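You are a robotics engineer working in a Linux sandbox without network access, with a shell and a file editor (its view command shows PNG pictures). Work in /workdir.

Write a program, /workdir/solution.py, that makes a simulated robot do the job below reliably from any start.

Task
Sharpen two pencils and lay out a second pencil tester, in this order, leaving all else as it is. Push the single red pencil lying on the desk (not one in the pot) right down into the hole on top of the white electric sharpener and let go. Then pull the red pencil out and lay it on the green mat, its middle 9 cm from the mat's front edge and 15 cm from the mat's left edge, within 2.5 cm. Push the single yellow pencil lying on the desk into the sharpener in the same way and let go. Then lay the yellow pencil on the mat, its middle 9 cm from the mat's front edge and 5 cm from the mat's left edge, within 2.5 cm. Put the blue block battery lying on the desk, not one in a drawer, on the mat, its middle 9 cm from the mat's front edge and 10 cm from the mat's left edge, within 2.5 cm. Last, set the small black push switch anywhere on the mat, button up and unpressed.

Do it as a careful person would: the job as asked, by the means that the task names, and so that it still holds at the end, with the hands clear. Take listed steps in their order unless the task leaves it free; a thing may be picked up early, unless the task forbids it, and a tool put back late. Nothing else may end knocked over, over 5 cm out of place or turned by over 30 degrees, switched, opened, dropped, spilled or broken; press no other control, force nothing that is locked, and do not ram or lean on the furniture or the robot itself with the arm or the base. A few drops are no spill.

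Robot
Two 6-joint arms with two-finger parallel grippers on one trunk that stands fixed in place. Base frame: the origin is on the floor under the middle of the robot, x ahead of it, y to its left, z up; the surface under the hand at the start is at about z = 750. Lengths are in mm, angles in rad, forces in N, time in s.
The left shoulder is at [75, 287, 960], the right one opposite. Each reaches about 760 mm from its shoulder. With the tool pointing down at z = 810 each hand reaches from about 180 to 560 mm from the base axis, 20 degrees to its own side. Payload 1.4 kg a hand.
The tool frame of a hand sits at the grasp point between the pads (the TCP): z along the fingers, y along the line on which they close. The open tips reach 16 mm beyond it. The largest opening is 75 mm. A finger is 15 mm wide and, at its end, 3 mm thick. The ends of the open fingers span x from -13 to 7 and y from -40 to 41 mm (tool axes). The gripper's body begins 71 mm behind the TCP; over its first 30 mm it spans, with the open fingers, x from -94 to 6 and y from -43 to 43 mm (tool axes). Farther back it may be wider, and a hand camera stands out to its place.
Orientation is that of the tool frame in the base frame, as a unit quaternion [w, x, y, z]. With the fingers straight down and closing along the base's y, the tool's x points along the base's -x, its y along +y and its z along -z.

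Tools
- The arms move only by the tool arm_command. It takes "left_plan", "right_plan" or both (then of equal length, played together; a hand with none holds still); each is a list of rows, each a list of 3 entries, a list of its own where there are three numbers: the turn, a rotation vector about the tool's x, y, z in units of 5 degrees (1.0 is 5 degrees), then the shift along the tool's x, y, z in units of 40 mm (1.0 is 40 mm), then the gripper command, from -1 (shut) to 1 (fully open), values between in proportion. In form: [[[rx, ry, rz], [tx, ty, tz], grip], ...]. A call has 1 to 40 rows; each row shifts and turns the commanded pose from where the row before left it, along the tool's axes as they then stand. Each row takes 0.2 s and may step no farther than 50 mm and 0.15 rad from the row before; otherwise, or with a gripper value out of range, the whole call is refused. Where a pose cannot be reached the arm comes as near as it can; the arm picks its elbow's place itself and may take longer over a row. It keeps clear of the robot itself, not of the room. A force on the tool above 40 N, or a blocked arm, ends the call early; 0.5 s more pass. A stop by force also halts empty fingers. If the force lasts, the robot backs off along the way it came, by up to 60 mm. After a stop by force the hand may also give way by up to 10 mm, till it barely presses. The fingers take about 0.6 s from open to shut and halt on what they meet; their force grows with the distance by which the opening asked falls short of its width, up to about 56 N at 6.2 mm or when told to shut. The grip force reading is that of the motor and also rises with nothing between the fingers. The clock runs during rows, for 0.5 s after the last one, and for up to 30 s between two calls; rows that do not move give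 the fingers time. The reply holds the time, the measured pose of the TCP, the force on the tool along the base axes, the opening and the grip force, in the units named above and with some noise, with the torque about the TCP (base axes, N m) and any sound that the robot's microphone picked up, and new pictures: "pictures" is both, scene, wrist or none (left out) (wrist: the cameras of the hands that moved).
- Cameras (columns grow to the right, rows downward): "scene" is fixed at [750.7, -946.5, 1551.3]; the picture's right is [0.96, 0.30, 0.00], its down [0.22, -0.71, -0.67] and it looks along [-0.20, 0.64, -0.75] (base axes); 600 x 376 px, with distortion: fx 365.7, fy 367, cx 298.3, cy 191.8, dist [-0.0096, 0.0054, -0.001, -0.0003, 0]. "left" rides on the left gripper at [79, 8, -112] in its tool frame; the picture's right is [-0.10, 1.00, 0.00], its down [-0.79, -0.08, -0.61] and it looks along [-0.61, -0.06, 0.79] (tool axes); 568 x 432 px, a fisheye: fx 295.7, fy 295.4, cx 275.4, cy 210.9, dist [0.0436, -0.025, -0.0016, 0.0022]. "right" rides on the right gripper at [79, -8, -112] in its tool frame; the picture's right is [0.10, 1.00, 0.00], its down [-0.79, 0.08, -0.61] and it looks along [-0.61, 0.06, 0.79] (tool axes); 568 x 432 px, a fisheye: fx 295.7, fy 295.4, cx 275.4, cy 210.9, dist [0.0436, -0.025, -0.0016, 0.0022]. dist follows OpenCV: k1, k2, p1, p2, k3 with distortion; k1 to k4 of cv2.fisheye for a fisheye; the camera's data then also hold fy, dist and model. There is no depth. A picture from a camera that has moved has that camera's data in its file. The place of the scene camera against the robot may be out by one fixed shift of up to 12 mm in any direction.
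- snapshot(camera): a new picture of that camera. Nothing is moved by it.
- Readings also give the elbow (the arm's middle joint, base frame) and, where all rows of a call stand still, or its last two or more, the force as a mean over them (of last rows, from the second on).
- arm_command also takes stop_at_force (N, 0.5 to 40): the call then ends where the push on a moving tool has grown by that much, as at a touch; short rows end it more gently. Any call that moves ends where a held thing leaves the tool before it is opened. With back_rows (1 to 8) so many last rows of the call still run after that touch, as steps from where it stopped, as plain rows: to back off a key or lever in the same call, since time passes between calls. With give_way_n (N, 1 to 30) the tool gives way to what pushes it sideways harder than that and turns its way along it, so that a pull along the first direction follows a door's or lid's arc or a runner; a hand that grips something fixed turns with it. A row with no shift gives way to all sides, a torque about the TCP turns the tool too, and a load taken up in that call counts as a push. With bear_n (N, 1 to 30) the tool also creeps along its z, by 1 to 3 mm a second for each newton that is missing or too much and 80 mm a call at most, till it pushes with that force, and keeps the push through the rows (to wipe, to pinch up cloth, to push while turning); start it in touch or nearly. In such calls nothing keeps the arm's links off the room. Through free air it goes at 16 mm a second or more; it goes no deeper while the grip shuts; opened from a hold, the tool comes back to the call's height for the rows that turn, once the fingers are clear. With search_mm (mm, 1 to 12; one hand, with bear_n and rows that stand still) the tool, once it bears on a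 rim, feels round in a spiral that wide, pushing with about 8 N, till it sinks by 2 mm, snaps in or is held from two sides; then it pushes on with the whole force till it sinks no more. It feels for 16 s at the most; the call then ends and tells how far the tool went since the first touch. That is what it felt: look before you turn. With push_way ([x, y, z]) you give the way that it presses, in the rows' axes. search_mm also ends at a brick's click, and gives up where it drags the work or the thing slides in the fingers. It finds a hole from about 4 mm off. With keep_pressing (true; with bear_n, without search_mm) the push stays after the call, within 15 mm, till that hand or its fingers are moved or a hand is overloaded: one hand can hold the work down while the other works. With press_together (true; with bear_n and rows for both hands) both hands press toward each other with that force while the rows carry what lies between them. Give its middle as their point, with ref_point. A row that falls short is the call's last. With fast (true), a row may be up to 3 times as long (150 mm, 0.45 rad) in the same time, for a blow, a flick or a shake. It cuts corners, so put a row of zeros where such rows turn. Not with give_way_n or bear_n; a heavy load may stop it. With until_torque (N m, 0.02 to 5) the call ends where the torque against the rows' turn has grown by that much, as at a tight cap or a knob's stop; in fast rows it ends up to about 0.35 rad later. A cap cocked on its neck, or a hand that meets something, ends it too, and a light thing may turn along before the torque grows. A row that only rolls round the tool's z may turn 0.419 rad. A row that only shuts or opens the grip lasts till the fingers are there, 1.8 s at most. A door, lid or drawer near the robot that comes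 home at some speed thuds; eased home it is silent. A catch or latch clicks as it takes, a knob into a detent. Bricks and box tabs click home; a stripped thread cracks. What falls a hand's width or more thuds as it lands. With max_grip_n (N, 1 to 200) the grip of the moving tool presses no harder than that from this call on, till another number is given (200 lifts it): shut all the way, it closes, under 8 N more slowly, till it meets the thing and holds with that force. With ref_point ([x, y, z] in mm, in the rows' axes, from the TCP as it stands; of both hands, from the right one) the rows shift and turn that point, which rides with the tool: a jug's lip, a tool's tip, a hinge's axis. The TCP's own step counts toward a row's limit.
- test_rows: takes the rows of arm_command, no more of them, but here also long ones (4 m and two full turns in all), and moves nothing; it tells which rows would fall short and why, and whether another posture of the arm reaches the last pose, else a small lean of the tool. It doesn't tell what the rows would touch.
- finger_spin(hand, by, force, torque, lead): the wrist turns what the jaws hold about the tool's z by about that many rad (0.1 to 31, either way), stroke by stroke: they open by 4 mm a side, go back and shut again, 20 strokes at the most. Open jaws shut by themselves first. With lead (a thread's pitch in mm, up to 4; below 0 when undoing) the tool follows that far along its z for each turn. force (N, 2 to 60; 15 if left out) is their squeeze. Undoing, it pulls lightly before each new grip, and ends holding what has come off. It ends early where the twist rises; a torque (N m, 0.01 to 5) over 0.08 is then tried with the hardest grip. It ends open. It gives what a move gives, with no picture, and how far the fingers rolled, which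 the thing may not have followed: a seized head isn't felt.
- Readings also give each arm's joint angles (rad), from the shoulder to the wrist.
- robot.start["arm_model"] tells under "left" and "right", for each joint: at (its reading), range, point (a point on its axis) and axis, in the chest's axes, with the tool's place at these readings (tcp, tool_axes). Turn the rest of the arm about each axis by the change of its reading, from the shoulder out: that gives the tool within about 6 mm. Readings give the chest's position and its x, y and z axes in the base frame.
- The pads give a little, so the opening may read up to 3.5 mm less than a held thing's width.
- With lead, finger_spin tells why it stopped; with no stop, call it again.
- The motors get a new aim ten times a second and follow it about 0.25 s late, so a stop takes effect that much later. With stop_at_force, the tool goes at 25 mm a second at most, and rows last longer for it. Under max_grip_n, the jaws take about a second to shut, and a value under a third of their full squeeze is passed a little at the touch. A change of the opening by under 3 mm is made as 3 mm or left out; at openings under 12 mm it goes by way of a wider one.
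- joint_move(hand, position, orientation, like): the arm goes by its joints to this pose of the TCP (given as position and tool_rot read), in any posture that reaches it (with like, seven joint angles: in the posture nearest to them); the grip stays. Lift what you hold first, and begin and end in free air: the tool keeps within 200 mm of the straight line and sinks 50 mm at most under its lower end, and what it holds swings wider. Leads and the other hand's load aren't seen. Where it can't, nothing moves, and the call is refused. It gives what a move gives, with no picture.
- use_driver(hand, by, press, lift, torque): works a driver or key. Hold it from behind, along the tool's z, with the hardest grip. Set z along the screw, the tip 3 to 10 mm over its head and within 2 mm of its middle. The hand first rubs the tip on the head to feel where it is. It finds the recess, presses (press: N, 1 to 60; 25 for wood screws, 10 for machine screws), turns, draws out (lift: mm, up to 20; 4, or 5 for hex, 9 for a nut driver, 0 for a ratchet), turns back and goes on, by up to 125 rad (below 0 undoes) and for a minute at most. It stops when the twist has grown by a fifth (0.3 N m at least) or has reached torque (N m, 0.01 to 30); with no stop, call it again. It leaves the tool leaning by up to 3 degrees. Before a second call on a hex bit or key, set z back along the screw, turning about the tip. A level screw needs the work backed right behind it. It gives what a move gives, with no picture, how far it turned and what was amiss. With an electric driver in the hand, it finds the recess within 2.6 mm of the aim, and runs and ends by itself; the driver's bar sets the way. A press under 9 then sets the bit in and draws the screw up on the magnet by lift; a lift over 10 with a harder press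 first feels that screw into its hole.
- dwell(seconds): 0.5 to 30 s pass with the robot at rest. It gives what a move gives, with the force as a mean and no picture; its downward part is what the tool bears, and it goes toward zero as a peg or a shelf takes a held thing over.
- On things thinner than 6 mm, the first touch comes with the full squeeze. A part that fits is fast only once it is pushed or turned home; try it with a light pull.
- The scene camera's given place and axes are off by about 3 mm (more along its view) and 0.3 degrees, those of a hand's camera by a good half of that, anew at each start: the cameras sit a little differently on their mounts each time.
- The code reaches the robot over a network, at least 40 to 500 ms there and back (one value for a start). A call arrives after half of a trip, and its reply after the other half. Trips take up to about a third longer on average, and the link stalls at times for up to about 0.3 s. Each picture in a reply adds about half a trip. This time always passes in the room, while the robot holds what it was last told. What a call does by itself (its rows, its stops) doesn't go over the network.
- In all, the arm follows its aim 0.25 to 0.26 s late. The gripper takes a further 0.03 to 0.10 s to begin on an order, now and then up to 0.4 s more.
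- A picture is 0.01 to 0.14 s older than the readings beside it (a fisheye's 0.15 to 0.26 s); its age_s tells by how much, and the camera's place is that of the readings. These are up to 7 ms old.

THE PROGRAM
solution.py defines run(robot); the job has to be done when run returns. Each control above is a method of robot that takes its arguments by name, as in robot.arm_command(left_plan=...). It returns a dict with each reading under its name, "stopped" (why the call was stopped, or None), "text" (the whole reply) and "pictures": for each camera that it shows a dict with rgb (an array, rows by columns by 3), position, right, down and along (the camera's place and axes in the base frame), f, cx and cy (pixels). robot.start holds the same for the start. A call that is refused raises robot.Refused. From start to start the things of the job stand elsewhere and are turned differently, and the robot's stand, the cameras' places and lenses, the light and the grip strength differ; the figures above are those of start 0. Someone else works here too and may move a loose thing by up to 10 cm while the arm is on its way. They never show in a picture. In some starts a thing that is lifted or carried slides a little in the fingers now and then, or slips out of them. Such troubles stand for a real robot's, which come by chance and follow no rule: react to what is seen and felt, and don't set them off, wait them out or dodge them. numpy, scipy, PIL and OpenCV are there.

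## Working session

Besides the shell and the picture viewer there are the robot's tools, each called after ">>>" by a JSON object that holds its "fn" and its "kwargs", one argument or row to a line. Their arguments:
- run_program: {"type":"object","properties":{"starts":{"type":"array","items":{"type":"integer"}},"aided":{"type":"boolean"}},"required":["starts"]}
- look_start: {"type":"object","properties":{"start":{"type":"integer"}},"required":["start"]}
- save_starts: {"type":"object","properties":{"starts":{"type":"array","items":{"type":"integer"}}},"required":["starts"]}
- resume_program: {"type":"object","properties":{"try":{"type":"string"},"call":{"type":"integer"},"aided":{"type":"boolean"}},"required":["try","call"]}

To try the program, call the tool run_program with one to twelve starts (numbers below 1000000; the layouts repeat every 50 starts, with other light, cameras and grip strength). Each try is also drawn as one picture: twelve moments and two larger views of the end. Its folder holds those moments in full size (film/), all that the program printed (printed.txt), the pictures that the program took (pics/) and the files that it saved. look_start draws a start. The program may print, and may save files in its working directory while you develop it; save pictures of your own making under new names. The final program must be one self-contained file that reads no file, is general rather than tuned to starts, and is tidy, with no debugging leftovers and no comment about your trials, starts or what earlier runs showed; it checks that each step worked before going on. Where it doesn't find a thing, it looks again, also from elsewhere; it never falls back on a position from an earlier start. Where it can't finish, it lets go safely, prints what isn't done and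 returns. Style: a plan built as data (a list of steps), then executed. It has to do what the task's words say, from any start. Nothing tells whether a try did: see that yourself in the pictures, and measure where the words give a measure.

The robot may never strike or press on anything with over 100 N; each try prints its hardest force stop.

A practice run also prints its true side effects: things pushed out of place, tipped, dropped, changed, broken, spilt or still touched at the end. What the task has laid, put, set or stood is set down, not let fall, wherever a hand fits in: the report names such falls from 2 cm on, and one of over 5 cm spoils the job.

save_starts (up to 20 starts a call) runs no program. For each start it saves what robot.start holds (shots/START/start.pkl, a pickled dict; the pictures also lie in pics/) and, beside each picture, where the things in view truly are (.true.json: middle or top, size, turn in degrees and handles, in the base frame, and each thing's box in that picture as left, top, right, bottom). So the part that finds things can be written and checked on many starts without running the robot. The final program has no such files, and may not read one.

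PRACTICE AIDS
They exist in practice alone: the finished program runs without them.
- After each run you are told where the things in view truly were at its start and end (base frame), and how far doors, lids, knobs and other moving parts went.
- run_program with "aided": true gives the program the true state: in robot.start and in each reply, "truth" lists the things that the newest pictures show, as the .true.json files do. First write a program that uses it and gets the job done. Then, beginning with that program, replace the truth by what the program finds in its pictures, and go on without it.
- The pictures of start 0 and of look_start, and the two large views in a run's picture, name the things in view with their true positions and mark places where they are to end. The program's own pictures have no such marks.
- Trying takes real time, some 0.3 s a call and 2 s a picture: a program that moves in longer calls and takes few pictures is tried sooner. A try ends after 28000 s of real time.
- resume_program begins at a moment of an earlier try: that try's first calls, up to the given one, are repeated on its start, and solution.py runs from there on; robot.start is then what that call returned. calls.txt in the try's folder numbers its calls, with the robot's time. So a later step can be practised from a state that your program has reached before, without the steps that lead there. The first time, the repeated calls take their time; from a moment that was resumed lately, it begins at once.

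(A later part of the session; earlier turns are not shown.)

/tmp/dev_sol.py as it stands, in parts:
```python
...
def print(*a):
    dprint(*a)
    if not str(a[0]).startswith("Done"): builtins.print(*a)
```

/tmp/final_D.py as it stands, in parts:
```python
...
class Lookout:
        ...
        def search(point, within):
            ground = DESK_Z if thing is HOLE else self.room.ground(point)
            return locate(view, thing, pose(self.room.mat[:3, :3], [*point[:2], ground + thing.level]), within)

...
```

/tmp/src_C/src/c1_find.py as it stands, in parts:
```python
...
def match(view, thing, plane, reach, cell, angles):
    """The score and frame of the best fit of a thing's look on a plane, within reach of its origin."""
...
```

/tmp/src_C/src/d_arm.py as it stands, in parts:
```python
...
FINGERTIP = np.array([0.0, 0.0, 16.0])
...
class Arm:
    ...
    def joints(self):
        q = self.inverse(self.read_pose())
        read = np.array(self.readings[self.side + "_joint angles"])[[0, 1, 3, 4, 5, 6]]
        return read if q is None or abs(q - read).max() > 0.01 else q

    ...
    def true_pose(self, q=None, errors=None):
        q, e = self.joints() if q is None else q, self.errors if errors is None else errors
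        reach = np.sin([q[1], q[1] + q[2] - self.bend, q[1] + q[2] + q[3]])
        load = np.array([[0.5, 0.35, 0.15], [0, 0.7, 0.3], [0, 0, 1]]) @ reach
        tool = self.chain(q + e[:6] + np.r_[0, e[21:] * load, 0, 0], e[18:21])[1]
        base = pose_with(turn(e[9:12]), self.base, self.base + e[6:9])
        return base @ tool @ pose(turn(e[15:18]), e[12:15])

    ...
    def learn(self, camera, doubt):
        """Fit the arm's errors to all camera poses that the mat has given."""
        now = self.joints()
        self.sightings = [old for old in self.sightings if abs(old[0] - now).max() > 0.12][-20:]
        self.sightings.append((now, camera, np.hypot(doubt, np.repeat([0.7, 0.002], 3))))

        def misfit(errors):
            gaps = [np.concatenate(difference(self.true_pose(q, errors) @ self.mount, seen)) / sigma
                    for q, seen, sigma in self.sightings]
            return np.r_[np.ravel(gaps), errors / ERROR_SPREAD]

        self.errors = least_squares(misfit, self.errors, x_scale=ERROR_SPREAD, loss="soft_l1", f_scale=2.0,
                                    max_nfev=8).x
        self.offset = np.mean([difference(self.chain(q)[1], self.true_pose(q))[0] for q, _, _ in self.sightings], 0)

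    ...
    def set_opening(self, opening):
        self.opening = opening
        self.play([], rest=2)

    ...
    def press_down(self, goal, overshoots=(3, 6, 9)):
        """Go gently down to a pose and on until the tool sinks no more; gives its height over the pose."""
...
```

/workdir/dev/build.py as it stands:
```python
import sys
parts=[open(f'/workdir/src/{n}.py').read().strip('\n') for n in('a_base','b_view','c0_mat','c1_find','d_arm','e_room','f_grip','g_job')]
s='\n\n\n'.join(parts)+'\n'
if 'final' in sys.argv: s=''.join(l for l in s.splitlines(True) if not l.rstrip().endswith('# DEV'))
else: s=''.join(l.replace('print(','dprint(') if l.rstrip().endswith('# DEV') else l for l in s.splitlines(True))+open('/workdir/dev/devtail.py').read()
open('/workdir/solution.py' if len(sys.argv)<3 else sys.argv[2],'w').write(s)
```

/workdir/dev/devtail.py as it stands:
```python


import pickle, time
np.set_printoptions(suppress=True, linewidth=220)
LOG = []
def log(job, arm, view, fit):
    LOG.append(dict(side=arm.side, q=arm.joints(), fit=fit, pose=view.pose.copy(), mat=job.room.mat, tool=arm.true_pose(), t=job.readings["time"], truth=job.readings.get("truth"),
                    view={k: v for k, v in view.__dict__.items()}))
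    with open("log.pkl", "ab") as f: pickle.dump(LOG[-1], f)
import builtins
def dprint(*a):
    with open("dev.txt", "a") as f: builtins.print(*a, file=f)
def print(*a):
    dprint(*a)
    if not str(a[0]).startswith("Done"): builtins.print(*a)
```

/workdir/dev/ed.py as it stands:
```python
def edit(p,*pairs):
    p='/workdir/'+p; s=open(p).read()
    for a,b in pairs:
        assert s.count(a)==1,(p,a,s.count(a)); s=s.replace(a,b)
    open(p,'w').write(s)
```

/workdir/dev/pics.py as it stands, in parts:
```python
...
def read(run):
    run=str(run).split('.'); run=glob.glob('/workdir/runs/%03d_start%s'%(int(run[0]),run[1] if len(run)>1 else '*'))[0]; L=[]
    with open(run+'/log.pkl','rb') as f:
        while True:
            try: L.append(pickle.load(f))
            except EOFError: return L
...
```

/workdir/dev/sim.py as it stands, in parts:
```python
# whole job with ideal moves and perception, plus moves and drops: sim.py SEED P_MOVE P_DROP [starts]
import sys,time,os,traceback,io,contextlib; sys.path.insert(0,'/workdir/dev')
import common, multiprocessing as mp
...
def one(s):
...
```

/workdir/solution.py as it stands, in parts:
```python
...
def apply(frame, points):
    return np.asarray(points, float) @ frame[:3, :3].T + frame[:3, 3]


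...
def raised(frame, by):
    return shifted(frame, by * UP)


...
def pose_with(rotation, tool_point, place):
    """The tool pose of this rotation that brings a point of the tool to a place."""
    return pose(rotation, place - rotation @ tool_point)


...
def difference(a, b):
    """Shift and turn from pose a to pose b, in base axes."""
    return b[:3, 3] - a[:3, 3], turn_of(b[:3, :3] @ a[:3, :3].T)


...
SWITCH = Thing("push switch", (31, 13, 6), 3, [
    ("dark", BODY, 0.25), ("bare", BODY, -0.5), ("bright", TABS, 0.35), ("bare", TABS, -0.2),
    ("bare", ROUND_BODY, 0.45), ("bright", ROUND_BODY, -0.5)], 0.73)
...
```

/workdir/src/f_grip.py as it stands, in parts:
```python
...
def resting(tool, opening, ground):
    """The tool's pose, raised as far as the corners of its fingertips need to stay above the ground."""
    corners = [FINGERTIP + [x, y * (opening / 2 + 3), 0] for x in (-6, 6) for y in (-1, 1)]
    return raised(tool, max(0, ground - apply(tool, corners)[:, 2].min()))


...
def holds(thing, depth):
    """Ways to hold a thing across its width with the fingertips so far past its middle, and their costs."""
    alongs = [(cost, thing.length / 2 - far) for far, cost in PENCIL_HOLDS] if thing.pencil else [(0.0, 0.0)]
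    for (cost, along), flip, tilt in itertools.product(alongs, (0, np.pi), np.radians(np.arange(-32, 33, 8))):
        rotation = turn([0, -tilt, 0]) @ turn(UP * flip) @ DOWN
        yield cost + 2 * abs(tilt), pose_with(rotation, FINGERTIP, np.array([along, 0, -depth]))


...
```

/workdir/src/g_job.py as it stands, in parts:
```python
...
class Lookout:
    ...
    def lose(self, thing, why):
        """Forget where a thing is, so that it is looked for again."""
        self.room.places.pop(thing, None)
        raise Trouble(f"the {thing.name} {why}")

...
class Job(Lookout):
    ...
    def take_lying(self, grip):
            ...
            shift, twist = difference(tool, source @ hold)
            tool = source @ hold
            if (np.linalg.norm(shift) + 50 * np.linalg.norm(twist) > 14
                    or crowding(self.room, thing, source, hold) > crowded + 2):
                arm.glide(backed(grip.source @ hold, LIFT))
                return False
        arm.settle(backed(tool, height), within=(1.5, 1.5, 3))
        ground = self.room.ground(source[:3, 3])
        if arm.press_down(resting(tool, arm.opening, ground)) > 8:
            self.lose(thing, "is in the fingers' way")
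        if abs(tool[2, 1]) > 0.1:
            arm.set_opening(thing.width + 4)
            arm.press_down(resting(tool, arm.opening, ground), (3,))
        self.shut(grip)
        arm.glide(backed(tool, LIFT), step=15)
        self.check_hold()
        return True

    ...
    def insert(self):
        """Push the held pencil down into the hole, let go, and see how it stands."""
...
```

>>> {"fn": "run_program", "kwargs": {
  "starts": [9717,9336],
  "aided": true
}}

```text
start 9717: the program ran to its end; ended at 406 s after 199 calls; force stops 0; side effects: none; picture: runs/057_start9717/film.png
truly, at the start (base frame, mm): blunt pencil middle [421.0, -83.0, 753.0], turned -45.0 degrees; sharpener hole top [679.0, -14.0, 810.0], turned -135.0 degrees; craft mat middle [471.0, -471.0, 751.0], turned -135.0 degrees; blunt pencil middle [470.0, 13.0, 753.0], turned 135.0 degrees; block battery middle [406.0, -123.0, 759.0], turned -135.0 degrees; push switch middle [305.0, 69.0, 753.0], turned -1.0 degrees; glued pencil middle [502.0, -385.0, 762.0], turned -36.0 degrees; glued pencil middle [481.0, -412.0, 762.0], turned -36.0 degrees; tape strip middle [249.0, -457.0, 754.0], its own corners [[242.0, -436.0, 754.0], [229.0, -449.0, 754.0], [255.0, -477.0, 758.0], [269.0, -464.0, 758.0]], 100% lying open; wire middle [499.0, -400.0, 772.0]; taped battery middle [503.0, -407.0, 762.0], turned -126.0 degrees; tape strip middle [227.0, -481.0, 754.0], its own corners [[219.0, -461.0, 754.0], [206.0, -475.0, 754.0], [234.0, -501.0, 758.0], [247.0, -487.0, 758.0]], 100% lying open; release card middle [227.0, -481.0, 753.0], turned -132.0 degrees; battery clip middle [525.0, -423.0, 762.0], turned -126.0 degrees; tape strip middle [205.0, -506.0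, 754.0], its own corners [[195.0, -486.0, 754.0], [183.0, -501.0, 754.0], [214.0, -525.0, 758.0], [226.0, -511.0, 758.0]], 100% lying open; wire middle [593.0, -375.0, 756.0]
truly, at the end (base frame, mm): blunt pencil middle [479.0, -268.0, 756.0], turned 135.0 degrees; sharpener hole top [679.0, -14.0, 810.0], turned -135.0 degrees; craft mat middle [471.0, -471.0, 751.0], turned -135.0 degrees; blunt pencil middle [553.0, -197.0, 756.0], turned -57.0 degrees; block battery middle [519.0, -236.0, 762.0], turned -135.0 degrees; push switch middle [409.0, -269.0, 756.0], turned -45.0 degrees; release card middle [227.0, -481.0, 753.0], turned -132.0 degrees; tape strip middle [205.0, -506.0, 754.0], its own corners [[195.0, -486.0, 754.0], [183.0, -501.0, 754.0], [214.0, -525.0, 758.0], [226.0, -510.0, 758.0]], 100% lying open; led middle [146.0, -524.0, 756.0], turned -115.0 degrees; glued pencil middle [481.0, -412.0, 762.0], turned -36.0 degrees; wire middle [499.0, -400.0, 772.0]; glued pencil middle [502.0, -385.0, 762.0], turned -36.0 degrees; pencil middle [244.0, -590.0, 756.0], turned -47.0 degrees; brass wool tin middle [67.0, -527.0, 766.0], turned -135.0 degrees; taped battery middle [503.0, -407.0, 762.0], turned -126.0 degrees; pencil middle [226.0, -615.0, 756.0], turned -43.0 degrees
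truly, parts that move: shavings drawer slides from 0 (shut) to 48 (open) mm: 0 at the start, 0 to 0 on the way, 0 at the end; push switch button slides from 0 (shut) to 2 (open) mm: -0 at the start, -0 to -0 on the way, -0 at the end; sharpener power switch turns from -10 (shut) to 10 (open) degrees: 10 at the start, 10 to 10 on the way, 10 at the end; top right parts cabinet drawer slides from 0 (shut) to 125 (open) mm: 0 at the start, 0 to 0 on the way, 0 at the end; lamp button slides from 0 (shut) to 3 (open) mm: -0 at the start, -0 to -0 on the way, -0 at the end

start 9336: the program ran to its end; ended at 439 s after 237 calls; force stops 0; side effects: none; picture: runs/057_start9336/film.png
truly, at the start (base frame, mm): blunt pencil middle [407.0, 60.0, 753.0], turned 0.0 degrees; sharpener hole top [590.0, 270.0, 810.0], turned -90.0 degrees; craft mat middle [766.0, -200.0, 751.0], turned -90.0 degrees; blunt pencil middle [424.0, 111.0, 753.0], turned -180.0 degrees; block battery middle [474.0, 0.0, 759.0], turned -90.0 degrees; push switch middle [267.0, -35.0, 753.0], turned -60.0 degrees; electric pencil sharpener middle [590.0, 270.0, 798.0], turned -90.0 degrees; shavings drawer middle [575.0, 270.0, 764.0], slid to 0.0 (shut 0.0, open 48.0); beech block middle [503.0, 411.0, 754.0], turned -103.0 degrees; acrylic bar middle [537.0, 394.0, 752.0], turned -88.0 degrees; steel bar middle [571.0, 418.0, 752.0], turned -96.0 degrees
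truly, at the end (base frame, mm): blunt pencil middle [630.0, -57.0, 756.0], turned 0.0 degrees; sharpener hole top [590.0, 270.0, 810.0], turned -90.0 degrees; craft mat middle [766.0, -200.0, 751.0], turned -90.0 degrees; blunt pencil middle [632.0, 44.0, 756.0], turned -2.0 degrees; block battery middle [631.0, -3.0, 762.0], turned -91.0 degrees; push switch middle [586.0, -97.0, 756.0], turned 179.0 degrees; beech block middle [503.0, 411.0, 754.0], turned -103.0 degrees; acrylic bar middle [537.0, 394.0, 752.0], turned -88.0 degrees; brass wool tin middle [520.0, -525.0, 766.0], turned -90.0 degrees; electric pencil sharpener middle [590.0, 270.0, 798.0], turned -90.0 degrees; shavings drawer middle [575.0, 270.0, 764.0], slid to 0.0 (shut 0.0, open 48.0); finished pencil tester middle [372.0, 650.0, 762.0], turned -90.0 degrees; steel bar middle [571.0, 418.0, 752.0], turned -96.0 degrees; glass test dish middle [545.0, 520.0, 765.0], turned -90.0 degrees; release card middle [601.0, -380.0, 753.0], turned -87.0 degrees; copper strip middle [605.0, 400.0, 751.0], turned -81.0 degrees
truly, parts that move: shavings drawer slides from 0 (shut) to 48 (open) mm: 0 at the start, 0 to 0 on the way, 0 at the end; push switch button slides from 0 (shut) to 2 (open) mm: -0 at the start, -0 to -0 on the way, -0 at the end; tester button slides from 0 (shut) to 2 (open) mm: -0 at the start, -0 to -0 on the way, -0 at the end; top right parts cabinet drawer slides from 0 (shut) to 125 (open) mm: 0 at the start, 0 to 0 on the way, 0 at the end
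Trouble: the push switch is not in the fingers
```

```bash
cd /workdir; cp /tmp/final_D.py solution.py; a=$(ls -d runs/*_start9717 | tail -1); b=$(ls -d runs/*_start9336 | tail -1); awk '/Done: lay the red/{f=1} f&&/shut/{print; c++; if(c>=2) exit} f&&!/shut/' $a/dev.txt | grep -v "off \|notice [brp]\|ring\|heard" | head -24 | cut -c1-170; echo; awk '/Done: put the battery/{f=1} f' $b/dev.txt | grep "grip\|press\|shut\|Trouble\|unsettled" | head -14 | cut -c1-170
```

```text
Done: lay the red pencil on the mat
    grip yellow pencil right cost 1.46 z [-0.  0. -1.] x 1.0 along -20.0 [31. 64. 56. 53. 88. 72.]
      slack 0.48 0.42 
      look 21 right 177 [-0.2  0.9 -0.8] [-0.3 -0.3  0.1] [0.7 0.6 0.8]
      notice yellow pencil 0.95 [-109.    41.     0.5] -45 -0.3
      look 22 right 181 [  7.3  -1.1 -10. ] [-1.6  0.  -1.3] [1.2 1.  1.2]
      notice yellow pencil 0.95 [-107.    41.6    0.5] -45 -0.3
      press 3 [-3.3 -1.8 -3. ] [-5.8, -1.7, 2.1]
      press 6 [-3.2 -1.6 -3.3] [-6.1, -3.4, 2.6]
      press 3 [ 0.2  0.1 -2.2] [-5.4, -4.0, 1.2]
      shut 6.5 58.5
      slack 0.74 0.74 upright
      look 23 right 203 no fit
      look 24 left 209 no fit
      look 25 left 217 [0.4 2.3 0.1] [-0.2  0.1  0.1] [0.9 1.4 1.3]
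      sight 0.79 [ 2. -2. -0.]
      sight 0.84 [-0.5  0.5  0. ]
      sight 0.79 [ 0.5 -0.  -0. ]
      sight 0.83 [-0.5  0.  -0. ]
      in hand [-2.2  2.7 -0.4] [-0. -0.  0.]
      look 26 left 227 [1.2 2.2 0.1] [-0.2  0.1 -0.1] [1.  1.4 1.4]
      sight 0.84 [-0.5 -0.5  0. ]
      sight 0.84 [0. 0. 0.]
      near [-1.  -0.5  8.7] [-0.5 -0.3  9.2]

    grip push switch right cost 1.12 z [-0.53  0.   -0.85] x 0.8 along 0.0 [ 41.  29. 123.  22.  60. -76.]
      press 3 [ 2.  -3.3  0.8] [0.2, -2.5, 5.5]
      press 6 [ 2.  -2.7  0.7] [0.8, -5.5, 10.5]
      shut 0.0 38.9
Trouble: the push switch is not in the fingers
      where ['attempt:1643', 'lay:1623', 'pick_up:1263', 'take:1351', 'take_lying:1384', 'shut:1421', 'check_hold:1437'] [[-10.0, -7.0, 104.0, 84.0, 90.0, -10.0], [41.0, 
    grip push switch right cost 3.71 z [-0.41  0.   -0.91] x 0.9 along 0.0 [ 47.  33. 114.  38.  68. -98.]
      press 3 [ 0.5 -0.1  0.6] [1.4, -1.0, 3.5]
      press 6 [ 0.5 -0.1  0.5] [0.2, -3.2, 7.9]
      shut 11.6 50.3
      press 3 [1.4 0.7 0.7] [-6.9, -3.2, 1.0]
      press 6 [3.5 1.6 0.6] [1.0, 1.3, 3.5]
```

```bash
cd /workdir; grep -n "^RED\|^YELLOW\|^BATTERY\|^SWITCH" -A1 src/c1_find.py | cut -c1-150 | head -12; python3 - <<'EOF'
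import re,glob,numpy as np
rows=[]
for f in sorted(glob.glob('/workdir/runs/*/dev.txt')):
    if int(f.split('/')[-2][:3])<14: continue
    L=open(f).read().split('\n'); started=False
    for i,l in enumerate(L):
        if l.startswith('Done: look'): started=True
        m=re.match(r'\s+look (\d+) (\w+) (\d+) \[(.*?)\] \[(.*?)\] \[(.*?)\]',l)
        if m and started:
            d=np.array(m[4].split(),float); s=np.array(m[6].split(),float)
            nxt=[x for x in L[i+1:i+9] if 'press' in x or ' look ' in x]
            pz=None
            if nxt and 'press' in nxt[0]:
                k=[x for x in nxt if 'press' in x][:2][-1]; pz=float(re.search(r'\[(.*?)\]',k)[1].split()[2])
            rows.append((np.linalg.norm(d),d,s,pz,f.split('/')[-2],m[1]))
n=np.array([r[0] for r in rows]); print(len(n),np.percentile(n,[50,90,99]),(n>6).sum(),(n>8).sum())
for r in sorted(rows,key=lambda r:-r[0])[:14]: print(round(r[0],1),*r[1:])
pz=np.array([r[3] for r in rows if r[3] is not None]); print('contact z',len(pz),np.percentile(pz,[0,1,10,50,90,99,100]))
EOF
```

```text
59:RED, YELLOW = pencil("red", 138), pencil("yellow", 150)
60:BATTERY = Thing("block battery", (49, 26, 17), 17, [
61-    ("blue", FACE, 1.3), ("bright", FACE, 0.6), ("bare", FACE, -0.7),
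--
63:SWITCH = Thing("push switch", (31, 13, 6), 3, [
64-    ("dark", BODY, 0.25), ("bare", BODY, -0.5), ("bright", TABS, 0.35), ("bare", TABS, -0.2),Traceback (most recent call last):
  File "<stdin>", line 14, in <module>
ValueError: could not convert string to float: "'put_down:1391',"
```

```bash
cd /workdir; cat > /tmp/st.py <<'EOF'
import re,glob,numpy as np
rows=[]
for f in sorted(glob.glob('/workdir/runs/*/dev.txt')):
    if int(f.split('/')[-2][:3])<14: continue
    L=open(f).read().split('\n'); started=False
    for i,l in enumerate(L):
        if l.startswith('Done: look'): started=True
        m=re.match(r'\s+look (\d+) (\w+) (\d+) \[(.*?)\] \[(.*?)\] \[(.*?)\]',l)
        if m and started:
            d=np.array(m[4].split(),float); s=np.array(m[6].split(),float)
            nxt=[x for x in L[i+1:i+9] if x.startswith('      press') or ' look ' in x]
            pz=None
            if nxt and 'press' in nxt[0]:
                k=[x for x in nxt if 'press' in x][:2][-1]; pz=float(re.search(r'\[(.*?)\]',k)[1].split()[2])
            rows.append((np.linalg.norm(d),d,s,pz,f.split('/')[-2],m[1]))
n=np.array([r[0] for r in rows]); print(len(n),np.percentile(n,[50,90,99]),(n>6).sum(),(n>8).sum())
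for r in sorted(rows,key=lambda r:-r[0])[:14]: print(round(r[0],1),*r[1:])
pz=np.array([r[3] for r in rows if r[3] is not None]); print('contact z',len(pz),np.percentile(pz,[0,1,10,50,90,99,100]))
EOF
python3 /tmp/st.py
```

```text
3114 [1.2328828  2.48635665 4.31494057] 9 3
12.4 [  7.3  -1.1 -10. ] [1.2 1.  1.2] -3.3 057_start9717 22
8.5 [-3.8 -1.9  7.4] [0.2 0.2 0.2] None 050_start5016 21
8.2 [ 6.6 -2.1 -4.3] [1.1 1.2 0.8] -1.2 021_start2049 10
7.4 [-6.3  2.4 -3.1] [0.8 0.6 0.9] None 018_start7 12
7.1 [-4.1  3.2 -4.8] [0.5 0.4 0.7] None 017_start3 12
6.7 [-6.4  0.3 -2.1] [0.7 0.5 0.8] None 021_start2049 11
6.6 [-5.8  2.6 -1.8] [0.8 0.6 0.9] None 017_start7 12
6.5 [-5.6  2.3 -2.4] [0.9 0.8 1. ] None 018_start18 12
6.1 [ 3.6  4.9 -0.8] [0.7 0.6 0.9] None 017_start13 16
5.8 [-4.2  3.2 -2.5] [0.5 0.4 0.7] None 020_start838 12
5.6 [-1.5  2.6 -4.7] [1.1 0.9 1. ] None 019_start23 15
5.5 [-5.   1.8 -1.5] [0.9 0.7 1. ] None 020_start635 12
5.5 [-3.5 -0.7 -4.2] [0.7 0.8 1.1] None 017_start36 17
5.4 [-3.9  1.7 -3.4] [0.8 0.7 0.8] None 021_start1241 12
contact z 826 [-4.6   -3.575 -2.05   0.1    2.     4.7    5.1  ]
```

```bash
cd /workdir; cp -r src /tmp/src_D; cat > /tmp/e4.py <<'EOF'
import sys; sys.path.insert(0,'/workdir/dev')
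from ed import edit
edit('src/d_arm.py',
('''        """Fit the arm's errors to all camera poses that the mat has given."""
        now = self.joints()
''','''        """Fit the arm's errors to all camera poses that the mat has given, unless this one belies a near one."""
        now = self.joints()
        surprise = np.linalg.norm(difference(self.true_pose() @ self.mount, camera)[0])
        if surprise > 8 and any(abs(old[0] - now).max() < 0.4 for old in self.sightings[3:]):
            return
'''))
edit('src/f_grip.py',
('''        yield cost + 2 * abs(tilt), pose_with(rotation, FINGERTIP, np.array([along, 0, -depth]))
''','''        # Tilted fingers reach a low thing only with their trailing corners, so they go a little farther.
        yield cost + 2 * abs(tilt), pose_with(rotation, FINGERTIP, np.array([along + 4.5 * tilt, 0, -depth]))
'''))
edit('src/g_job.py',
('''        if arm.press_down(resting(tool, arm.opening, ground)) > 8:
            self.lose(thing, "is in the fingers' way")
        if abs(tool[2, 1]) > 0.1:
            arm.set_opening(thing.width + 4)
            arm.press_down(resting(tool, arm.opening, ground), (3,))
''','''        felt = arm.press_down(resting(tool, arm.opening, ground))
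        if felt > 8:
            self.lose(thing, "is in the fingers' way")
        if abs(tool[2, 1]) > 0.1:
            arm.set_opening(thing.width + 4)
            arm.press_down(raised(resting(tool, arm.opening, ground), min(felt, 0)), (3,))
'''))
EOF
python3 /tmp/e4.py; python3 dev/build.py; python3 - <<'EOF'
import sys; sys.path.insert(0,'/workdir')
from solution import *
for c,h in list(holds(SWITCH,3))[:9:4]: print(h[:3,2].round(2), apply(h,FINGERTIP).round(1), [apply(h,FINGERTIP+[x,0,0]).round(1).tolist() for x in (-6,6)])
EOF
(timeout 560 python3 dev/sim.py 4 0 0 $(seq 0 24) > /tmp/sA.txt 2>&1 &) ; timeout 560 python3 dev/sim.py 4 0 0 $(seq 25 49) > /tmp/sB.txt 2>&1; cut -c1-160 /tmp/sB.txt | tail -12
```

```text
[-0.53  0.   -0.85] [-2.5  0.  -3. ] [[2.6, 0.0, -6.2], [-7.6, 0.0, 0.2]]
[ 0.  0. -1.] [ 0.  0. -3.] [[6.0, 0.0, -3.0], [-6.0, 0.0, -3.0]]
[ 0.53  0.   -0.85] [ 2.5  0.  -3. ] [[7.6, 0.0, 0.2], [-2.6, 0.0, -6.2]]
25 of 25
28:0.11/12 30:0.11/12 36:0.11/12 39:0.11/12 33:0.12/12 43:0.12/12 49:0.12/12 48:0.13/12 31:0.14/12 38:0.14/12 45:0.19/12 27:0.20/12 37:0.21/12 44:0.21/12 35:0.2
```

```bash
cd /workdir; for i in $(seq 1 30); do pgrep -f dev/sim.py >/dev/null || break; sleep 5; done; cut -c1-160 /tmp/sA.txt | tail -12; python3 dev/build.py final; awk 'length>120' solution.py; grep -n "DEV\|dprint\|LOG\|pickle\|open(\|truth" solution.py; cp solution.py /tmp/final_E.py
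```

```text
25 of 25
8:0.10/12 21:0.10/12 5:0.11/12 14:0.13/13 16:0.13/13 1:0.14/12 7:0.15/13 11:0.16/12 13:0.16/12 23:0.16/14 12:0.18/12 24:0.18/12 15:0.19/12 9:0.20/12 18:0.22/12 
```

>>> {"fn": "run_program", "kwargs": {
  "starts": [11016,11140,11225,11335,11436,11517,11609,11707,11820,11938,12044,12129]
}}

```text
start 11016: the program ran to its end; ended at 399 s after 223 calls; force stops 0; side effects: none; picture: runs/058_start11016/film.png
truly, at the start (base frame, mm): blunt pencil middle [304.0, -9.0, 753.0], turned 0.0 degrees; sharpener hole top [490.0, 170.0, 810.0], turned -90.0 degrees; craft mat middle [666.0, -300.0, 751.0], turned -90.0 degrees; blunt pencil middle [347.0, 20.0, 753.0], turned 180.0 degrees; block battery middle [374.0, -100.0, 759.0], turned -90.0 degrees; push switch middle [195.0, -137.0, 753.0], turned -72.0 degrees; push switch button middle [195.0, -137.0, 759.0], slid to -0.0 (shut 0.0, open 2.0); electric pencil sharpener middle [490.0, 170.0, 798.0], turned -90.0 degrees; shavings drawer middle [475.0, 170.0, 764.0], slid to 0.0 (shut 0.0, open 48.0); beech block middle [403.0, 311.0, 754.0], turned -103.0 degrees; acrylic bar middle [437.0, 294.0, 752.0], turned -88.0 degrees; release card middle [501.0, -480.0, 753.0], turned -87.0 degrees; glued pencil middle [627.0, -218.0, 762.0], turned 9.0 degrees; glued pencil middle [631.0, -252.0, 762.0], turned 9.0 degrees; taped battery middle [644.0, -232.0, 762.0], turned -81.0 degrees; steel bar middle [471.0, 318.0, 752.0], turned -96.0 degrees
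truly, at the end (base frame, mm): blunt pencil middle [533.0, -148.0, 756.0], turned -180.0 degrees; sharpener hole top [490.0, 170.0, 810.0], turned -90.0 degrees; craft mat middle [666.0, -300.0, 751.0], turned -90.0 degrees; blunt pencil middle [531.0, -53.0, 756.0], turned 0.0 degrees; block battery middle [531.0, -97.0, 762.0], turned -91.0 degrees; push switch middle [481.0, -200.0, 756.0], turned -180.0 degrees; beech block middle [403.0, 311.0, 754.0], turned -103.0 degrees; acrylic bar middle [437.0, 294.0, 752.0], turned -88.0 degrees; finished pencil tester middle [272.0, 550.0, 762.0], turned -90.0 degrees; glass test dish middle [445.0, 420.0, 765.0], turned -90.0 degrees; steel bar middle [471.0, 318.0, 752.0], turned -96.0 degrees; water beaker middle [440.0, 525.0, 796.0], turned -90.0 degrees; electric pencil sharpener middle [490.0, 170.0, 798.0], turned -90.0 degrees; copper strip middle [505.0, 300.0, 751.0], turned -81.0 degrees; tape strip middle [499.0, -447.0, 754.0], its own corners [[480.0, -437.0, 754.0], [479.0, -456.0, 754.0], [518.0, -457.0, 758.0], [518.0, -438.0, 758.0]], 100% lying open; shavings drawer middle [475.0, 170.0, 764.0], slid to 0.0 (shut 0.0, open 48.0)
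truly, parts that move: push switch button slides from 0 (shut) to 2 (open) mm: -0 at the start, -0 to -0 on the way, -0 at the end; shavings drawer slides from 0 (shut) to 48 (open) mm: 0 at the start, 0 to 0 on the way, 0 at the end; tester button slides from 0 (shut) to 2 (open) mm: -0 at the start, -0 to -0 on the way, -0 at the end; top right parts cabinet drawer slides from 0 (shut) to 125 (open) mm: 0 at the start, 0 to 0 on the way, 0 at the end; sharpener power switch turns from -10 (shut) to 10 (open) degrees: 10 at the start, 10 to 10 on the way, 10 at the end; lamp button slides from 0 (shut) to 3 (open) mm: -0 at the start, -0 to -0 on the way, -0 at the end; middle right parts cabinet drawer slides from 0 (shut) to 125 (open) mm: 0 at the start, 0 to 0 on the way, 0 at the end
Done: look over the desk
Trouble: the right hand gets no view of the sharpener
Trouble: the right hand gets no view of the sharpener
Trouble: the right hand gets no view of the sharpener
Trouble: the red pencil has to be taken anew
Done: push the red pencil into the sharpener
Done: lay the red pencil on the mat
Done: push the yellow pencil into the sharpener
Done: lay the yellow pencil on the mat
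Done: put the battery on the mat
Done: set the push switch on the mat
Done: check the layout

start 11140: the program ran to its end; ended at 403 s after 213 calls; force stops 1, the hardest at 40 N; side effects: none; picture: runs/058_start11140/film.png
truly, at the start (base frame, mm): blunt pencil middle [349.0, -54.0, 753.0], turned 0.0 degrees; sharpener hole top [490.0, 120.0, 810.0], turned -90.0 degrees; craft mat middle [666.0, -350.0, 751.0], turned -90.0 degrees; blunt pencil middle [332.0, 24.0, 753.0], turned 180.0 degrees; block battery middle [374.0, -150.0, 759.0], turned -90.0 degrees; push switch middle [206.0, -204.0, 753.0], turned -114.0 degrees; electric pencil sharpener middle [490.0, 120.0, 798.0], turned -90.0 degrees; shavings drawer middle [475.0, 120.0, 764.0], slid to 0.0 (shut 0.0, open 48.0); beech block middle [403.0, 261.0, 754.0], turned -103.0 degrees; acrylic bar middle [437.0, 244.0, 752.0], turned -88.0 degrees; steel bar middle [471.0, 268.0, 752.0], turned -96.0 degrees; copper strip middle [505.0, 250.0, 751.0], turned -81.0 degrees; glued pencil middle [627.0, -268.0, 762.0], turned 9.0 degrees; glued pencil middle [631.0, -302.0, 762.0], turned 9.0 degrees; release card middle [501.0, -530.0, 753.0], turned -87.0 degrees; taped battery middle [644.0, -282.0, 762.0], turned -81.0 degrees
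truly, at the end (base frame, mm): blunt pencil middle [532.0, -199.0, 756.0], turned -180.0 degrees; sharpener hole top [490.0, 120.0, 810.0], turned -90.0 degrees; craft mat middle [666.0, -350.0, 751.0], turned -90.0 degrees; blunt pencil middle [533.0, -96.0, 756.0], turned 0.0 degrees; block battery middle [534.0, -152.0, 762.0], turned -90.0 degrees; push switch middle [481.0, -252.0, 756.0], turned -180.0 degrees; tester button middle [267.0, 500.0, 777.0], slid to -0.0 (shut 0.0, open 2.0); finished pencil tester middle [272.0, 500.0, 762.0], turned -90.0 degrees; beech block middle [403.0, 261.0, 754.0], turned -103.0 degrees; water beaker middle [440.0, 475.0, 796.0], turned -90.0 degrees; glass test dish middle [445.0, 370.0, 765.0], turned -90.0 degrees; acrylic bar middle [437.0, 244.0, 752.0], turned -88.0 degrees; steel bar middle [471.0, 268.0, 752.0], turned -96.0 degrees; copper strip middle [505.0, 250.0, 751.0], turned -81.0 degrees; roll of clear tape middle [420.0, 565.0, 759.0], turned -90.0 degrees; electric pencil sharpener middle [490.0, 120.0, 798.0], turned -90.0 degrees
truly, parts that move: shavings drawer slides from 0 (shut) to 48 (open) mm: 0 at the start, 0 to 0 on the way, 0 at the end; push switch button slides from 0 (shut) to 2 (open) mm: -0 at the start, -0 to -0 on the way, -0 at the end; tester button slides from 0 (shut) to 2 (open) mm: -0 at the start, -0 to -0 on the way, -0 at the end; top right parts cabinet drawer slides from 0 (shut) to 125 (open) mm: 0 at the start, 0 to 0 on the way, 0 at the end; middle right parts cabinet drawer slides from 0 (shut) to 125 (open) mm: 0 at the start, 0 to 0 on the way, 0 at the end; sharpener power switch turns from -10 (shut) to 10 (open) degrees: 10 at the start, 10 to 10 on the way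, 10 at the end
Done: look over the desk
Done: push the red pencil into the sharpener
Trouble: the red pencil cannot be drawn out from this side
Trouble: the right arm was stopped: stopped in row 2 (right hand): the force on the tool passed its limit at 40 N (the readings are from after the stop); the commanded pose is now the measured one
Done: lay the red pencil on the mat
Done: push the yellow pencil into the sharpener
Done: lay the yellow pencil on the mat
Done: put the battery on the mat
Done: set the push switch on the mat
Done: check the layout

start 11225: the program ran to its end; ended at 383 s after 187 calls; force stops 0; side effects: none; picture: runs/058_start11225/film.png
truly, at the start (base frame, mm): blunt pencil middle [353.0, -65.0, 753.0], turned 0.0 degrees; sharpener hole top [490.0, 170.0, 810.0], turned -90.0 degrees; craft mat middle [666.0, -300.0, 751.0], turned -90.0 degrees; blunt pencil middle [351.0, 10.0, 753.0], turned 180.0 degrees; block battery middle [374.0, -100.0, 759.0], turned -90.0 degrees; push switch middle [202.0, -56.0, 753.0], turned -82.0 degrees; push switch button middle [202.0, -56.0, 759.0], slid to -0.0 (shut 0.0, open 2.0); electric pencil sharpener middle [490.0, 170.0, 798.0], turned -90.0 degrees; shavings drawer middle [475.0, 170.0, 764.0], slid to 0.0 (shut 0.0, open 48.0); beech block middle [403.0, 311.0, 754.0], turned -103.0 degrees; acrylic bar middle [437.0, 294.0, 752.0], turned -88.0 degrees; steel bar middle [471.0, 318.0, 752.0], turned -96.0 degrees; glued pencil middle [627.0, -218.0, 762.0], turned 9.0 degrees; copper strip middle [505.0, 300.0, 751.0], turned -81.0 degrees; glued pencil middle [631.0, -252.0, 762.0], turned 9.0 degrees; taped battery middle [644.0, -232.0, 762.0], turned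 -81.0 degrees
truly, at the end (base frame, mm): blunt pencil middle [532.0, -156.0, 756.0], turned 0.0 degrees; sharpener hole top [490.0, 170.0, 810.0], turned -90.0 degrees; craft mat middle [666.0, -300.0, 751.0], turned -90.0 degrees; blunt pencil middle [527.0, -55.0, 756.0], turned -1.0 degrees; block battery middle [532.0, -98.0, 762.0], turned -90.0 degrees; push switch middle [479.0, -200.0, 756.0], turned 180.0 degrees; beech block middle [403.0, 311.0, 754.0], turned -103.0 degrees; acrylic bar middle [437.0, 294.0, 752.0], turned -88.0 degrees; finished pencil tester middle [272.0, 550.0, 762.0], turned -90.0 degrees; glass test dish middle [445.0, 420.0, 765.0], turned -90.0 degrees; steel bar middle [471.0, 318.0, 752.0], turned -96.0 degrees; water beaker middle [440.0, 525.0, 796.0], turned -90.0 degrees; electric pencil sharpener middle [490.0, 170.0, 798.0], turned -90.0 degrees; copper strip middle [505.0, 300.0, 751.0], turned -81.0 degrees; shavings drawer middle [475.0, 170.0, 764.0], slid to 0.0 (shut 0.0, open 48.0); tape strip middle [499.0, -447.0, 754.0], its own corners [[479.0, -437.0, 754.0], [479.0, -456.0, 754.0], [518.0, -457.0, 758.0], [518.0, -438.0, 758.0]], 100% lying open
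truly, parts that move: push switch button slides from 0 (shut) to 2 (open) mm: -0 at the start, -0 to -0 on the way, -0 at the end; shavings drawer slides from 0 (shut) to 48 (open) mm: 0 at the start, 0 to 0 on the way, 0 at the end; tester button slides from 0 (shut) to 2 (open) mm: -0 at the start, -0 to -0 on the way, -0 at the end; middle right parts cabinet drawer slides from 0 (shut) to 125 (open) mm: 0 at the start, 0 to 0 on the way, 0 at the end; sharpener power switch turns from -10 (shut) to 10 (open) degrees: 10 at the start, 10 to 10 on the way, 10 at the end; top right parts cabinet drawer slides from 0 (shut) to 125 (open) mm: 0 at the start, 0 to 0 on the way, 0 at the end
Done: look over the desk
Done: push the red pencil into the sharpener
Done: lay the red pencil on the mat
Done: push the yellow pencil into the sharpener
Done: lay the yellow pencil on the mat
Done: put the battery on the mat
Done: set the push switch on the mat
Done: check the layout

start 11335: the program ran to its end; ended at 406 s after 211 calls; force stops 0; side effects: none; picture: runs/058_start11335/film.png
truly, at the start (base frame, mm): blunt pencil middle [360.0, 2.0, 753.0], turned 0.0 degrees; sharpener hole top [540.0, 220.0, 810.0], turned -90.0 degrees; craft mat middle [716.0, -250.0, 751.0], turned -90.0 degrees; blunt pencil middle [394.0, 49.0, 753.0], turned 180.0 degrees; block battery middle [424.0, -50.0, 759.0], turned -90.0 degrees; push switch middle [202.0, -118.0, 753.0], turned -145.0 degrees; electric pencil sharpener middle [540.0, 220.0, 798.0], turned -90.0 degrees; shavings drawer middle [525.0, 220.0, 764.0], slid to 0.0 (shut 0.0, open 48.0); beech block middle [453.0, 361.0, 754.0], turned -103.0 degrees; acrylic bar middle [487.0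, 344.0, 752.0], turned -88.0 degrees; glued pencil middle [677.0, -168.0, 762.0], turned 9.0 degrees; release card middle [551.0, -430.0, 753.0], turned -87.0 degrees
truly, at the end (base frame, mm): blunt pencil middle [579.0, -101.0, 756.0], turned 0.0 degrees; sharpener hole top [540.0, 220.0, 810.0], turned -90.0 degrees; craft mat middle [716.0, -250.0, 751.0], turned -90.0 degrees; blunt pencil middle [580.0, 0.0, 756.0], turned 0.0 degrees; block battery middle [590.0, -44.0, 762.0], turned -88.0 degrees; push switch middle [531.0, -151.0, 756.0], turned 135.0 degrees; beech block middle [453.0, 361.0, 754.0], turned -103.0 degrees; acrylic bar middle [487.0, 344.0, 752.0], turned -88.0 degrees; finished pencil tester middle [322.0, 600.0, 762.0], turned -90.0 degrees; glass test dish middle [495.0, 470.0, 765.0], turned -90.0 degrees; steel bar middle [521.0, 368.0, 752.0], turned -96.0 degrees; electric pencil sharpener middle [540.0, 220.0, 798.0], turned -90.0 degrees; shavings drawer middle [525.0, 220.0, 764.0], slid to 0.0 (shut 0.0, open 48.0); copper strip middle [555.0, 350.0, 751.0], turned -81.0 degrees; water beaker middle [490.0, 575.0, 796.0], turned -90.0 degrees; brass wool tin middle [470.0, -575.0, 766.0], turned -90.0 degrees
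truly, parts that move: shavings drawer slides from 0 (shut) to 48 (open) mm: 0 at the start, 0 to 0 on the way, 0 at the end; tester button slides from 0 (shut) to 2 (open) mm: -0 at the start, -0 to -0 on the way, -0 at the end; push switch button slides from 0 (shut) to 2 (open) mm: -0 at the start, -0 to -0 on the way, -0 at the end; top right parts cabinet drawer slides from 0 (shut) to 125 (open) mm: 0 at the start, 0 to 0 on the way, 0 at the end
Done: look over the desk
Done: push the red pencil into the sharpener
Done: lay the red pencil on the mat
Done: push the yellow pencil into the sharpener
Done: lay the yellow pencil on the mat
Done: put the battery on the mat
Done: set the push switch on the mat
Done: check the layout

start 11436: the program ran to its end; ended at 360 s after 192 calls; force stops 0; side effects: none; picture: runs/058_start11436/film.png
truly, at the start (base frame, mm): blunt pencil middle [407.0, 60.0, 753.0], turned 0.0 degrees; sharpener hole top [590.0, 270.0, 810.0], turned -90.0 degrees; craft mat middle [766.0, -200.0, 751.0], turned -90.0 degrees; blunt pencil middle [424.0, 111.0, 753.0], turned 180.0 degrees; block battery middle [474.0, 0.0, 759.0], turned -90.0 degrees; push switch middle [267.0, -35.0, 753.0], turned -60.0 degrees; electric pencil sharpener middle [590.0, 270.0, 798.0], turned -90.0 degrees; shavings drawer middle [575.0, 270.0, 764.0], slid to 0.0 (shut 0.0, open 48.0); beech block middle [503.0, 411.0, 754.0], turned -103.0 degrees; acrylic bar middle [537.0, 394.0, 752.0], turned -88.0 degrees; steel bar middle [571.0, 418.0, 752.0], turned -96.0 degrees
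truly, at the end (base frame, mm): blunt pencil middle [630.0, -56.0, 756.0], turned 0.0 degrees; sharpener hole top [590.0, 270.0, 810.0], turned -90.0 degrees; craft mat middle [766.0, -200.0, 751.0], turned -90.0 degrees; blunt pencil middle [633.0, 48.0, 756.0], turned 0.0 degrees; block battery middle [634.0, -3.0, 762.0], turned -94.0 degrees; push switch middle [588.0, -100.0, 756.0], turned 180.0 degrees; beech block middle [503.0, 411.0, 754.0], turned -103.0 degrees; acrylic bar middle [537.0, 394.0, 752.0], turned -88.0 degrees; electric pencil sharpener middle [590.0, 270.0, 798.0], turned -90.0 degrees; brass wool tin middle [520.0, -525.0, 766.0], turned -90.0 degrees; shavings drawer middle [575.0, 270.0, 764.0], slid to 0.0 (shut 0.0, open 48.0); steel bar middle [571.0, 418.0, 752.0], turned -96.0 degrees; finished pencil tester middle [372.0, 650.0, 762.0], turned -90.0 degrees; glass test dish middle [545.0, 520.0, 765.0], turned -90.0 degrees; release card middle [601.0, -380.0, 753.0], turned -87.0 degrees; copper strip middle [605.0, 400.0, 751.0], turned -81.0 degrees
truly, parts that move: shavings drawer slides from 0 (shut) to 48 (open) mm: 0 at the start, 0 to 0 on the way, 0 at the end; push switch button slides from 0 (shut) to 2 (open) mm: -0 at the start, -0 to -0 on the way, -0 at the end; tester button slides from 0 (shut) to 2 (open) mm: -0 at the start, -0 to -0 on the way, -0 at the end; sharpener power switch turns from -10 (shut) to 10 (open) degrees: 10 at the start, 10 to 10 on the way, 10 at the end; top right parts cabinet drawer slides from 0 (shut) to 125 (open) mm: 0 at the start, 0 to 0 on the way, 0 at the end; middle right parts cabinet drawer slides from 0 (shut) to 125 (open) mm: 0 at the start, 0 to 0 on the way, 0 at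 the end
Done: look over the desk
Done: push the red pencil into the sharpener
Done: lay the red pencil on the mat
Done: push the yellow pencil into the sharpener
Done: lay the yellow pencil on the mat
Done: put the battery on the mat
Done: set the push switch on the mat
Done: check the layout

start 11517: the program ran to its end; ended at 329 s after 192 calls; force stops 0; side effects: none; picture: runs/058_start11517/film.png
truly, at the start (base frame, mm): blunt pencil middle [421.0, -83.0, 753.0], turned -45.0 degrees; sharpener hole top [679.0, -14.0, 810.0], turned -135.0 degrees; craft mat middle [471.0, -471.0, 751.0], turned -135.0 degrees; blunt pencil middle [470.0, 13.0, 753.0], turned 135.0 degrees; block battery middle [406.0, -123.0, 759.0], turned -135.0 degrees; push switch middle [305.0, 69.0, 753.0], turned -1.0 degrees; glued pencil middle [502.0, -385.0, 762.0], turned -36.0 degrees; glued pencil middle [480.0, -412.0, 762.0], turned -36.0 degrees; wire middle [499.0, -401.0, 772.0]; tape strip middle [249.0, -457.0, 754.0], its own corners [[242.0, -436.0, 754.0], [228.0, -449.0, 754.0], [255.0, -477.0, 758.0], [269.0, -464.0, 758.0]], 100% lying open; taped battery middle [503.0, -407.0, 762.0], turned -126.0 degrees; tape strip middle [227.0, -481.0, 754.0], its own corners [[219.0, -461.0, 754.0], [206.0, -475.0, 754.0], [234.0, -501.0, 758.0], [247.0, -488.0, 758.0]], 100% lying open; release card middle [227.0, -482.0, 753.0], turned -132.0 degrees; battery clip middle [525.0, -423.0, 762.0], turned -126.0 degrees; tape strip middle [205.0, -506.0, 754.0], its own corners [[195.0, -486.0, 754.0], [183.0, -501.0, 754.0], [214.0, -525.0, 758.0], [226.0, -511.0, 758.0]], 100% lying open; wire middle [593.0, -375.0, 756.0]
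truly, at the end (base frame, mm): blunt pencil middle [482.0, -270.0, 756.0], turned -57.0 degrees; sharpener hole top [679.0, -14.0, 810.0], turned -135.0 degrees; craft mat middle [471.0, -471.0, 751.0], turned -135.0 degrees; blunt pencil middle [550.0, -195.0, 756.0], turned -57.0 degrees; block battery middle [517.0, -236.0, 762.0], turned -135.0 degrees; push switch middle [422.0, -255.0, 756.0], turned -45.0 degrees; release card middle [227.0, -482.0, 753.0], turned -132.0 degrees; tape strip middle [205.0, -506.0, 754.0], its own corners [[195.0, -486.0, 754.0], [183.0, -501.0, 754.0], [214.0, -525.0, 758.0], [226.0, -511.0, 758.0]], 100% lying open; led middle [146.0, -524.0, 756.0], turned -115.0 degrees; glued pencil middle [480.0, -412.0, 762.0], turned -36.0 degrees; wire middle [499.0, -401.0, 772.0]; pencil middle [244.0, -590.0, 756.0], turned -47.0 degrees; glued pencil middle [502.0, -385.0, 762.0], turned -36.0 degrees; brass wool tin middle [67.0, -527.0, 766.0], turned -135.0 degrees; taped battery middle [503.0, -407.0, 762.0], turned -126.0 degrees; pencil middle [226.0, -615.0, 756.0], turned -43.0 degrees
truly, parts that move: shavings drawer slides from 0 (shut) to 48 (open) mm: 0 at the start, 0 to 0 on the way, 0 at the end; push switch button slides from 0 (shut) to 2 (open) mm: -0 at the start, -0 to -0 on the way, -0 at the end; sharpener power switch turns from -10 (shut) to 10 (open) degrees: 10 at the start, 10 to 10 on the way, 10 at the end; top right parts cabinet drawer slides from 0 (shut) to 125 (open) mm: 0 at the start, 0 to 0 on the way, 0 at the end
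Done: look over the desk
Done: push the red pencil into the sharpener
Done: lay the red pencil on the mat
Done: push the yellow pencil into the sharpener
Done: lay the yellow pencil on the mat
Done: put the battery on the mat
Done: set the push switch on the mat
Done: check the layout

start 11609: the program ran to its end; ended at 376 s after 177 calls; force stops 0; side effects: none; picture: runs/058_start11609/film.png
truly, at the start (base frame, mm): blunt pencil middle [302.0, 218.0, 753.0], turned 45.0 degrees; sharpener hole top [262.0, 502.0, 810.0], turned -45.0 degrees; craft mat middle [718.0, 294.0, 751.0], turned -45.0 degrees; blunt pencil middle [251.0, 282.0, 753.0], turned -135.0 degrees; block battery middle [371.0, 229.0, 759.0], turned -45.0 degrees; push switch middle [223.0, 60.0, 753.0], turned -9.0 degrees; electric pencil sharpener middle [262.0, 502.0, 798.0], turned -45.0 degrees; shavings drawer middle [251.0, 491.0, 764.0], slid to 0.0 (shut 0.0, open 48.0); acrylic bar middle [136.0, 552.0, 752.0], turned -43.0 degrees; copper strip middle [180.0, 605.0, 751.0], turned -36.0 degrees; beech block middle [100.0, 540.0, 754.0], turned -58.0 degrees; sharpener cord middle [375.0, 626.0, 763.0]; steel bar middle [144.0, 593.0, 752.0], turned -51.0 degrees; block battery middle [470.0, 590.0, 774.0], turned -60.0 degrees; glass test dish middle [53.0, 647.0, 765.0], turned -45.0 degrees; led middle [331.0, 831.0, 959.0], turned 51.0 degrees
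truly, at the end (base frame, mm): blunt pencil middle [518.0, 297.0, 756.0], turned 45.0 degrees; sharpener hole top [262.0, 502.0, 810.0], turned -45.0 degrees; craft mat middle [718.0, 294.0, 751.0], turned -45.0 degrees; blunt pencil middle [448.0, 374.0, 756.0], turned 45.0 degrees; block battery middle [487.0, 340.0, 762.0], turned -45.0 degrees; push switch middle [520.0, 236.0, 756.0], turned 90.0 degrees; electric pencil sharpener middle [262.0, 502.0, 798.0], turned -45.0 degrees; shavings drawer middle [251.0, 491.0, 764.0], slid to 0.0 (shut 0.0, open 48.0); acrylic bar middle [136.0, 552.0, 752.0], turned -43.0 degrees; beech block middle [100.0, 540.0, 754.0], turned -58.0 degrees; steel bar middle [144.0, 593.0, 752.0], turned -51.0 degrees; push switch button middle [520.0, 236.0, 762.0], slid to -0.0 (shut 0.0, open 2.0); sharpener cord middle [376.0, 626.0, 763.0]; block battery middle [470.0, 590.0, 774.0], turned -60.0 degrees; glass test dish middle [53.0, 647.0, 765.0], turned -45.0 degrees
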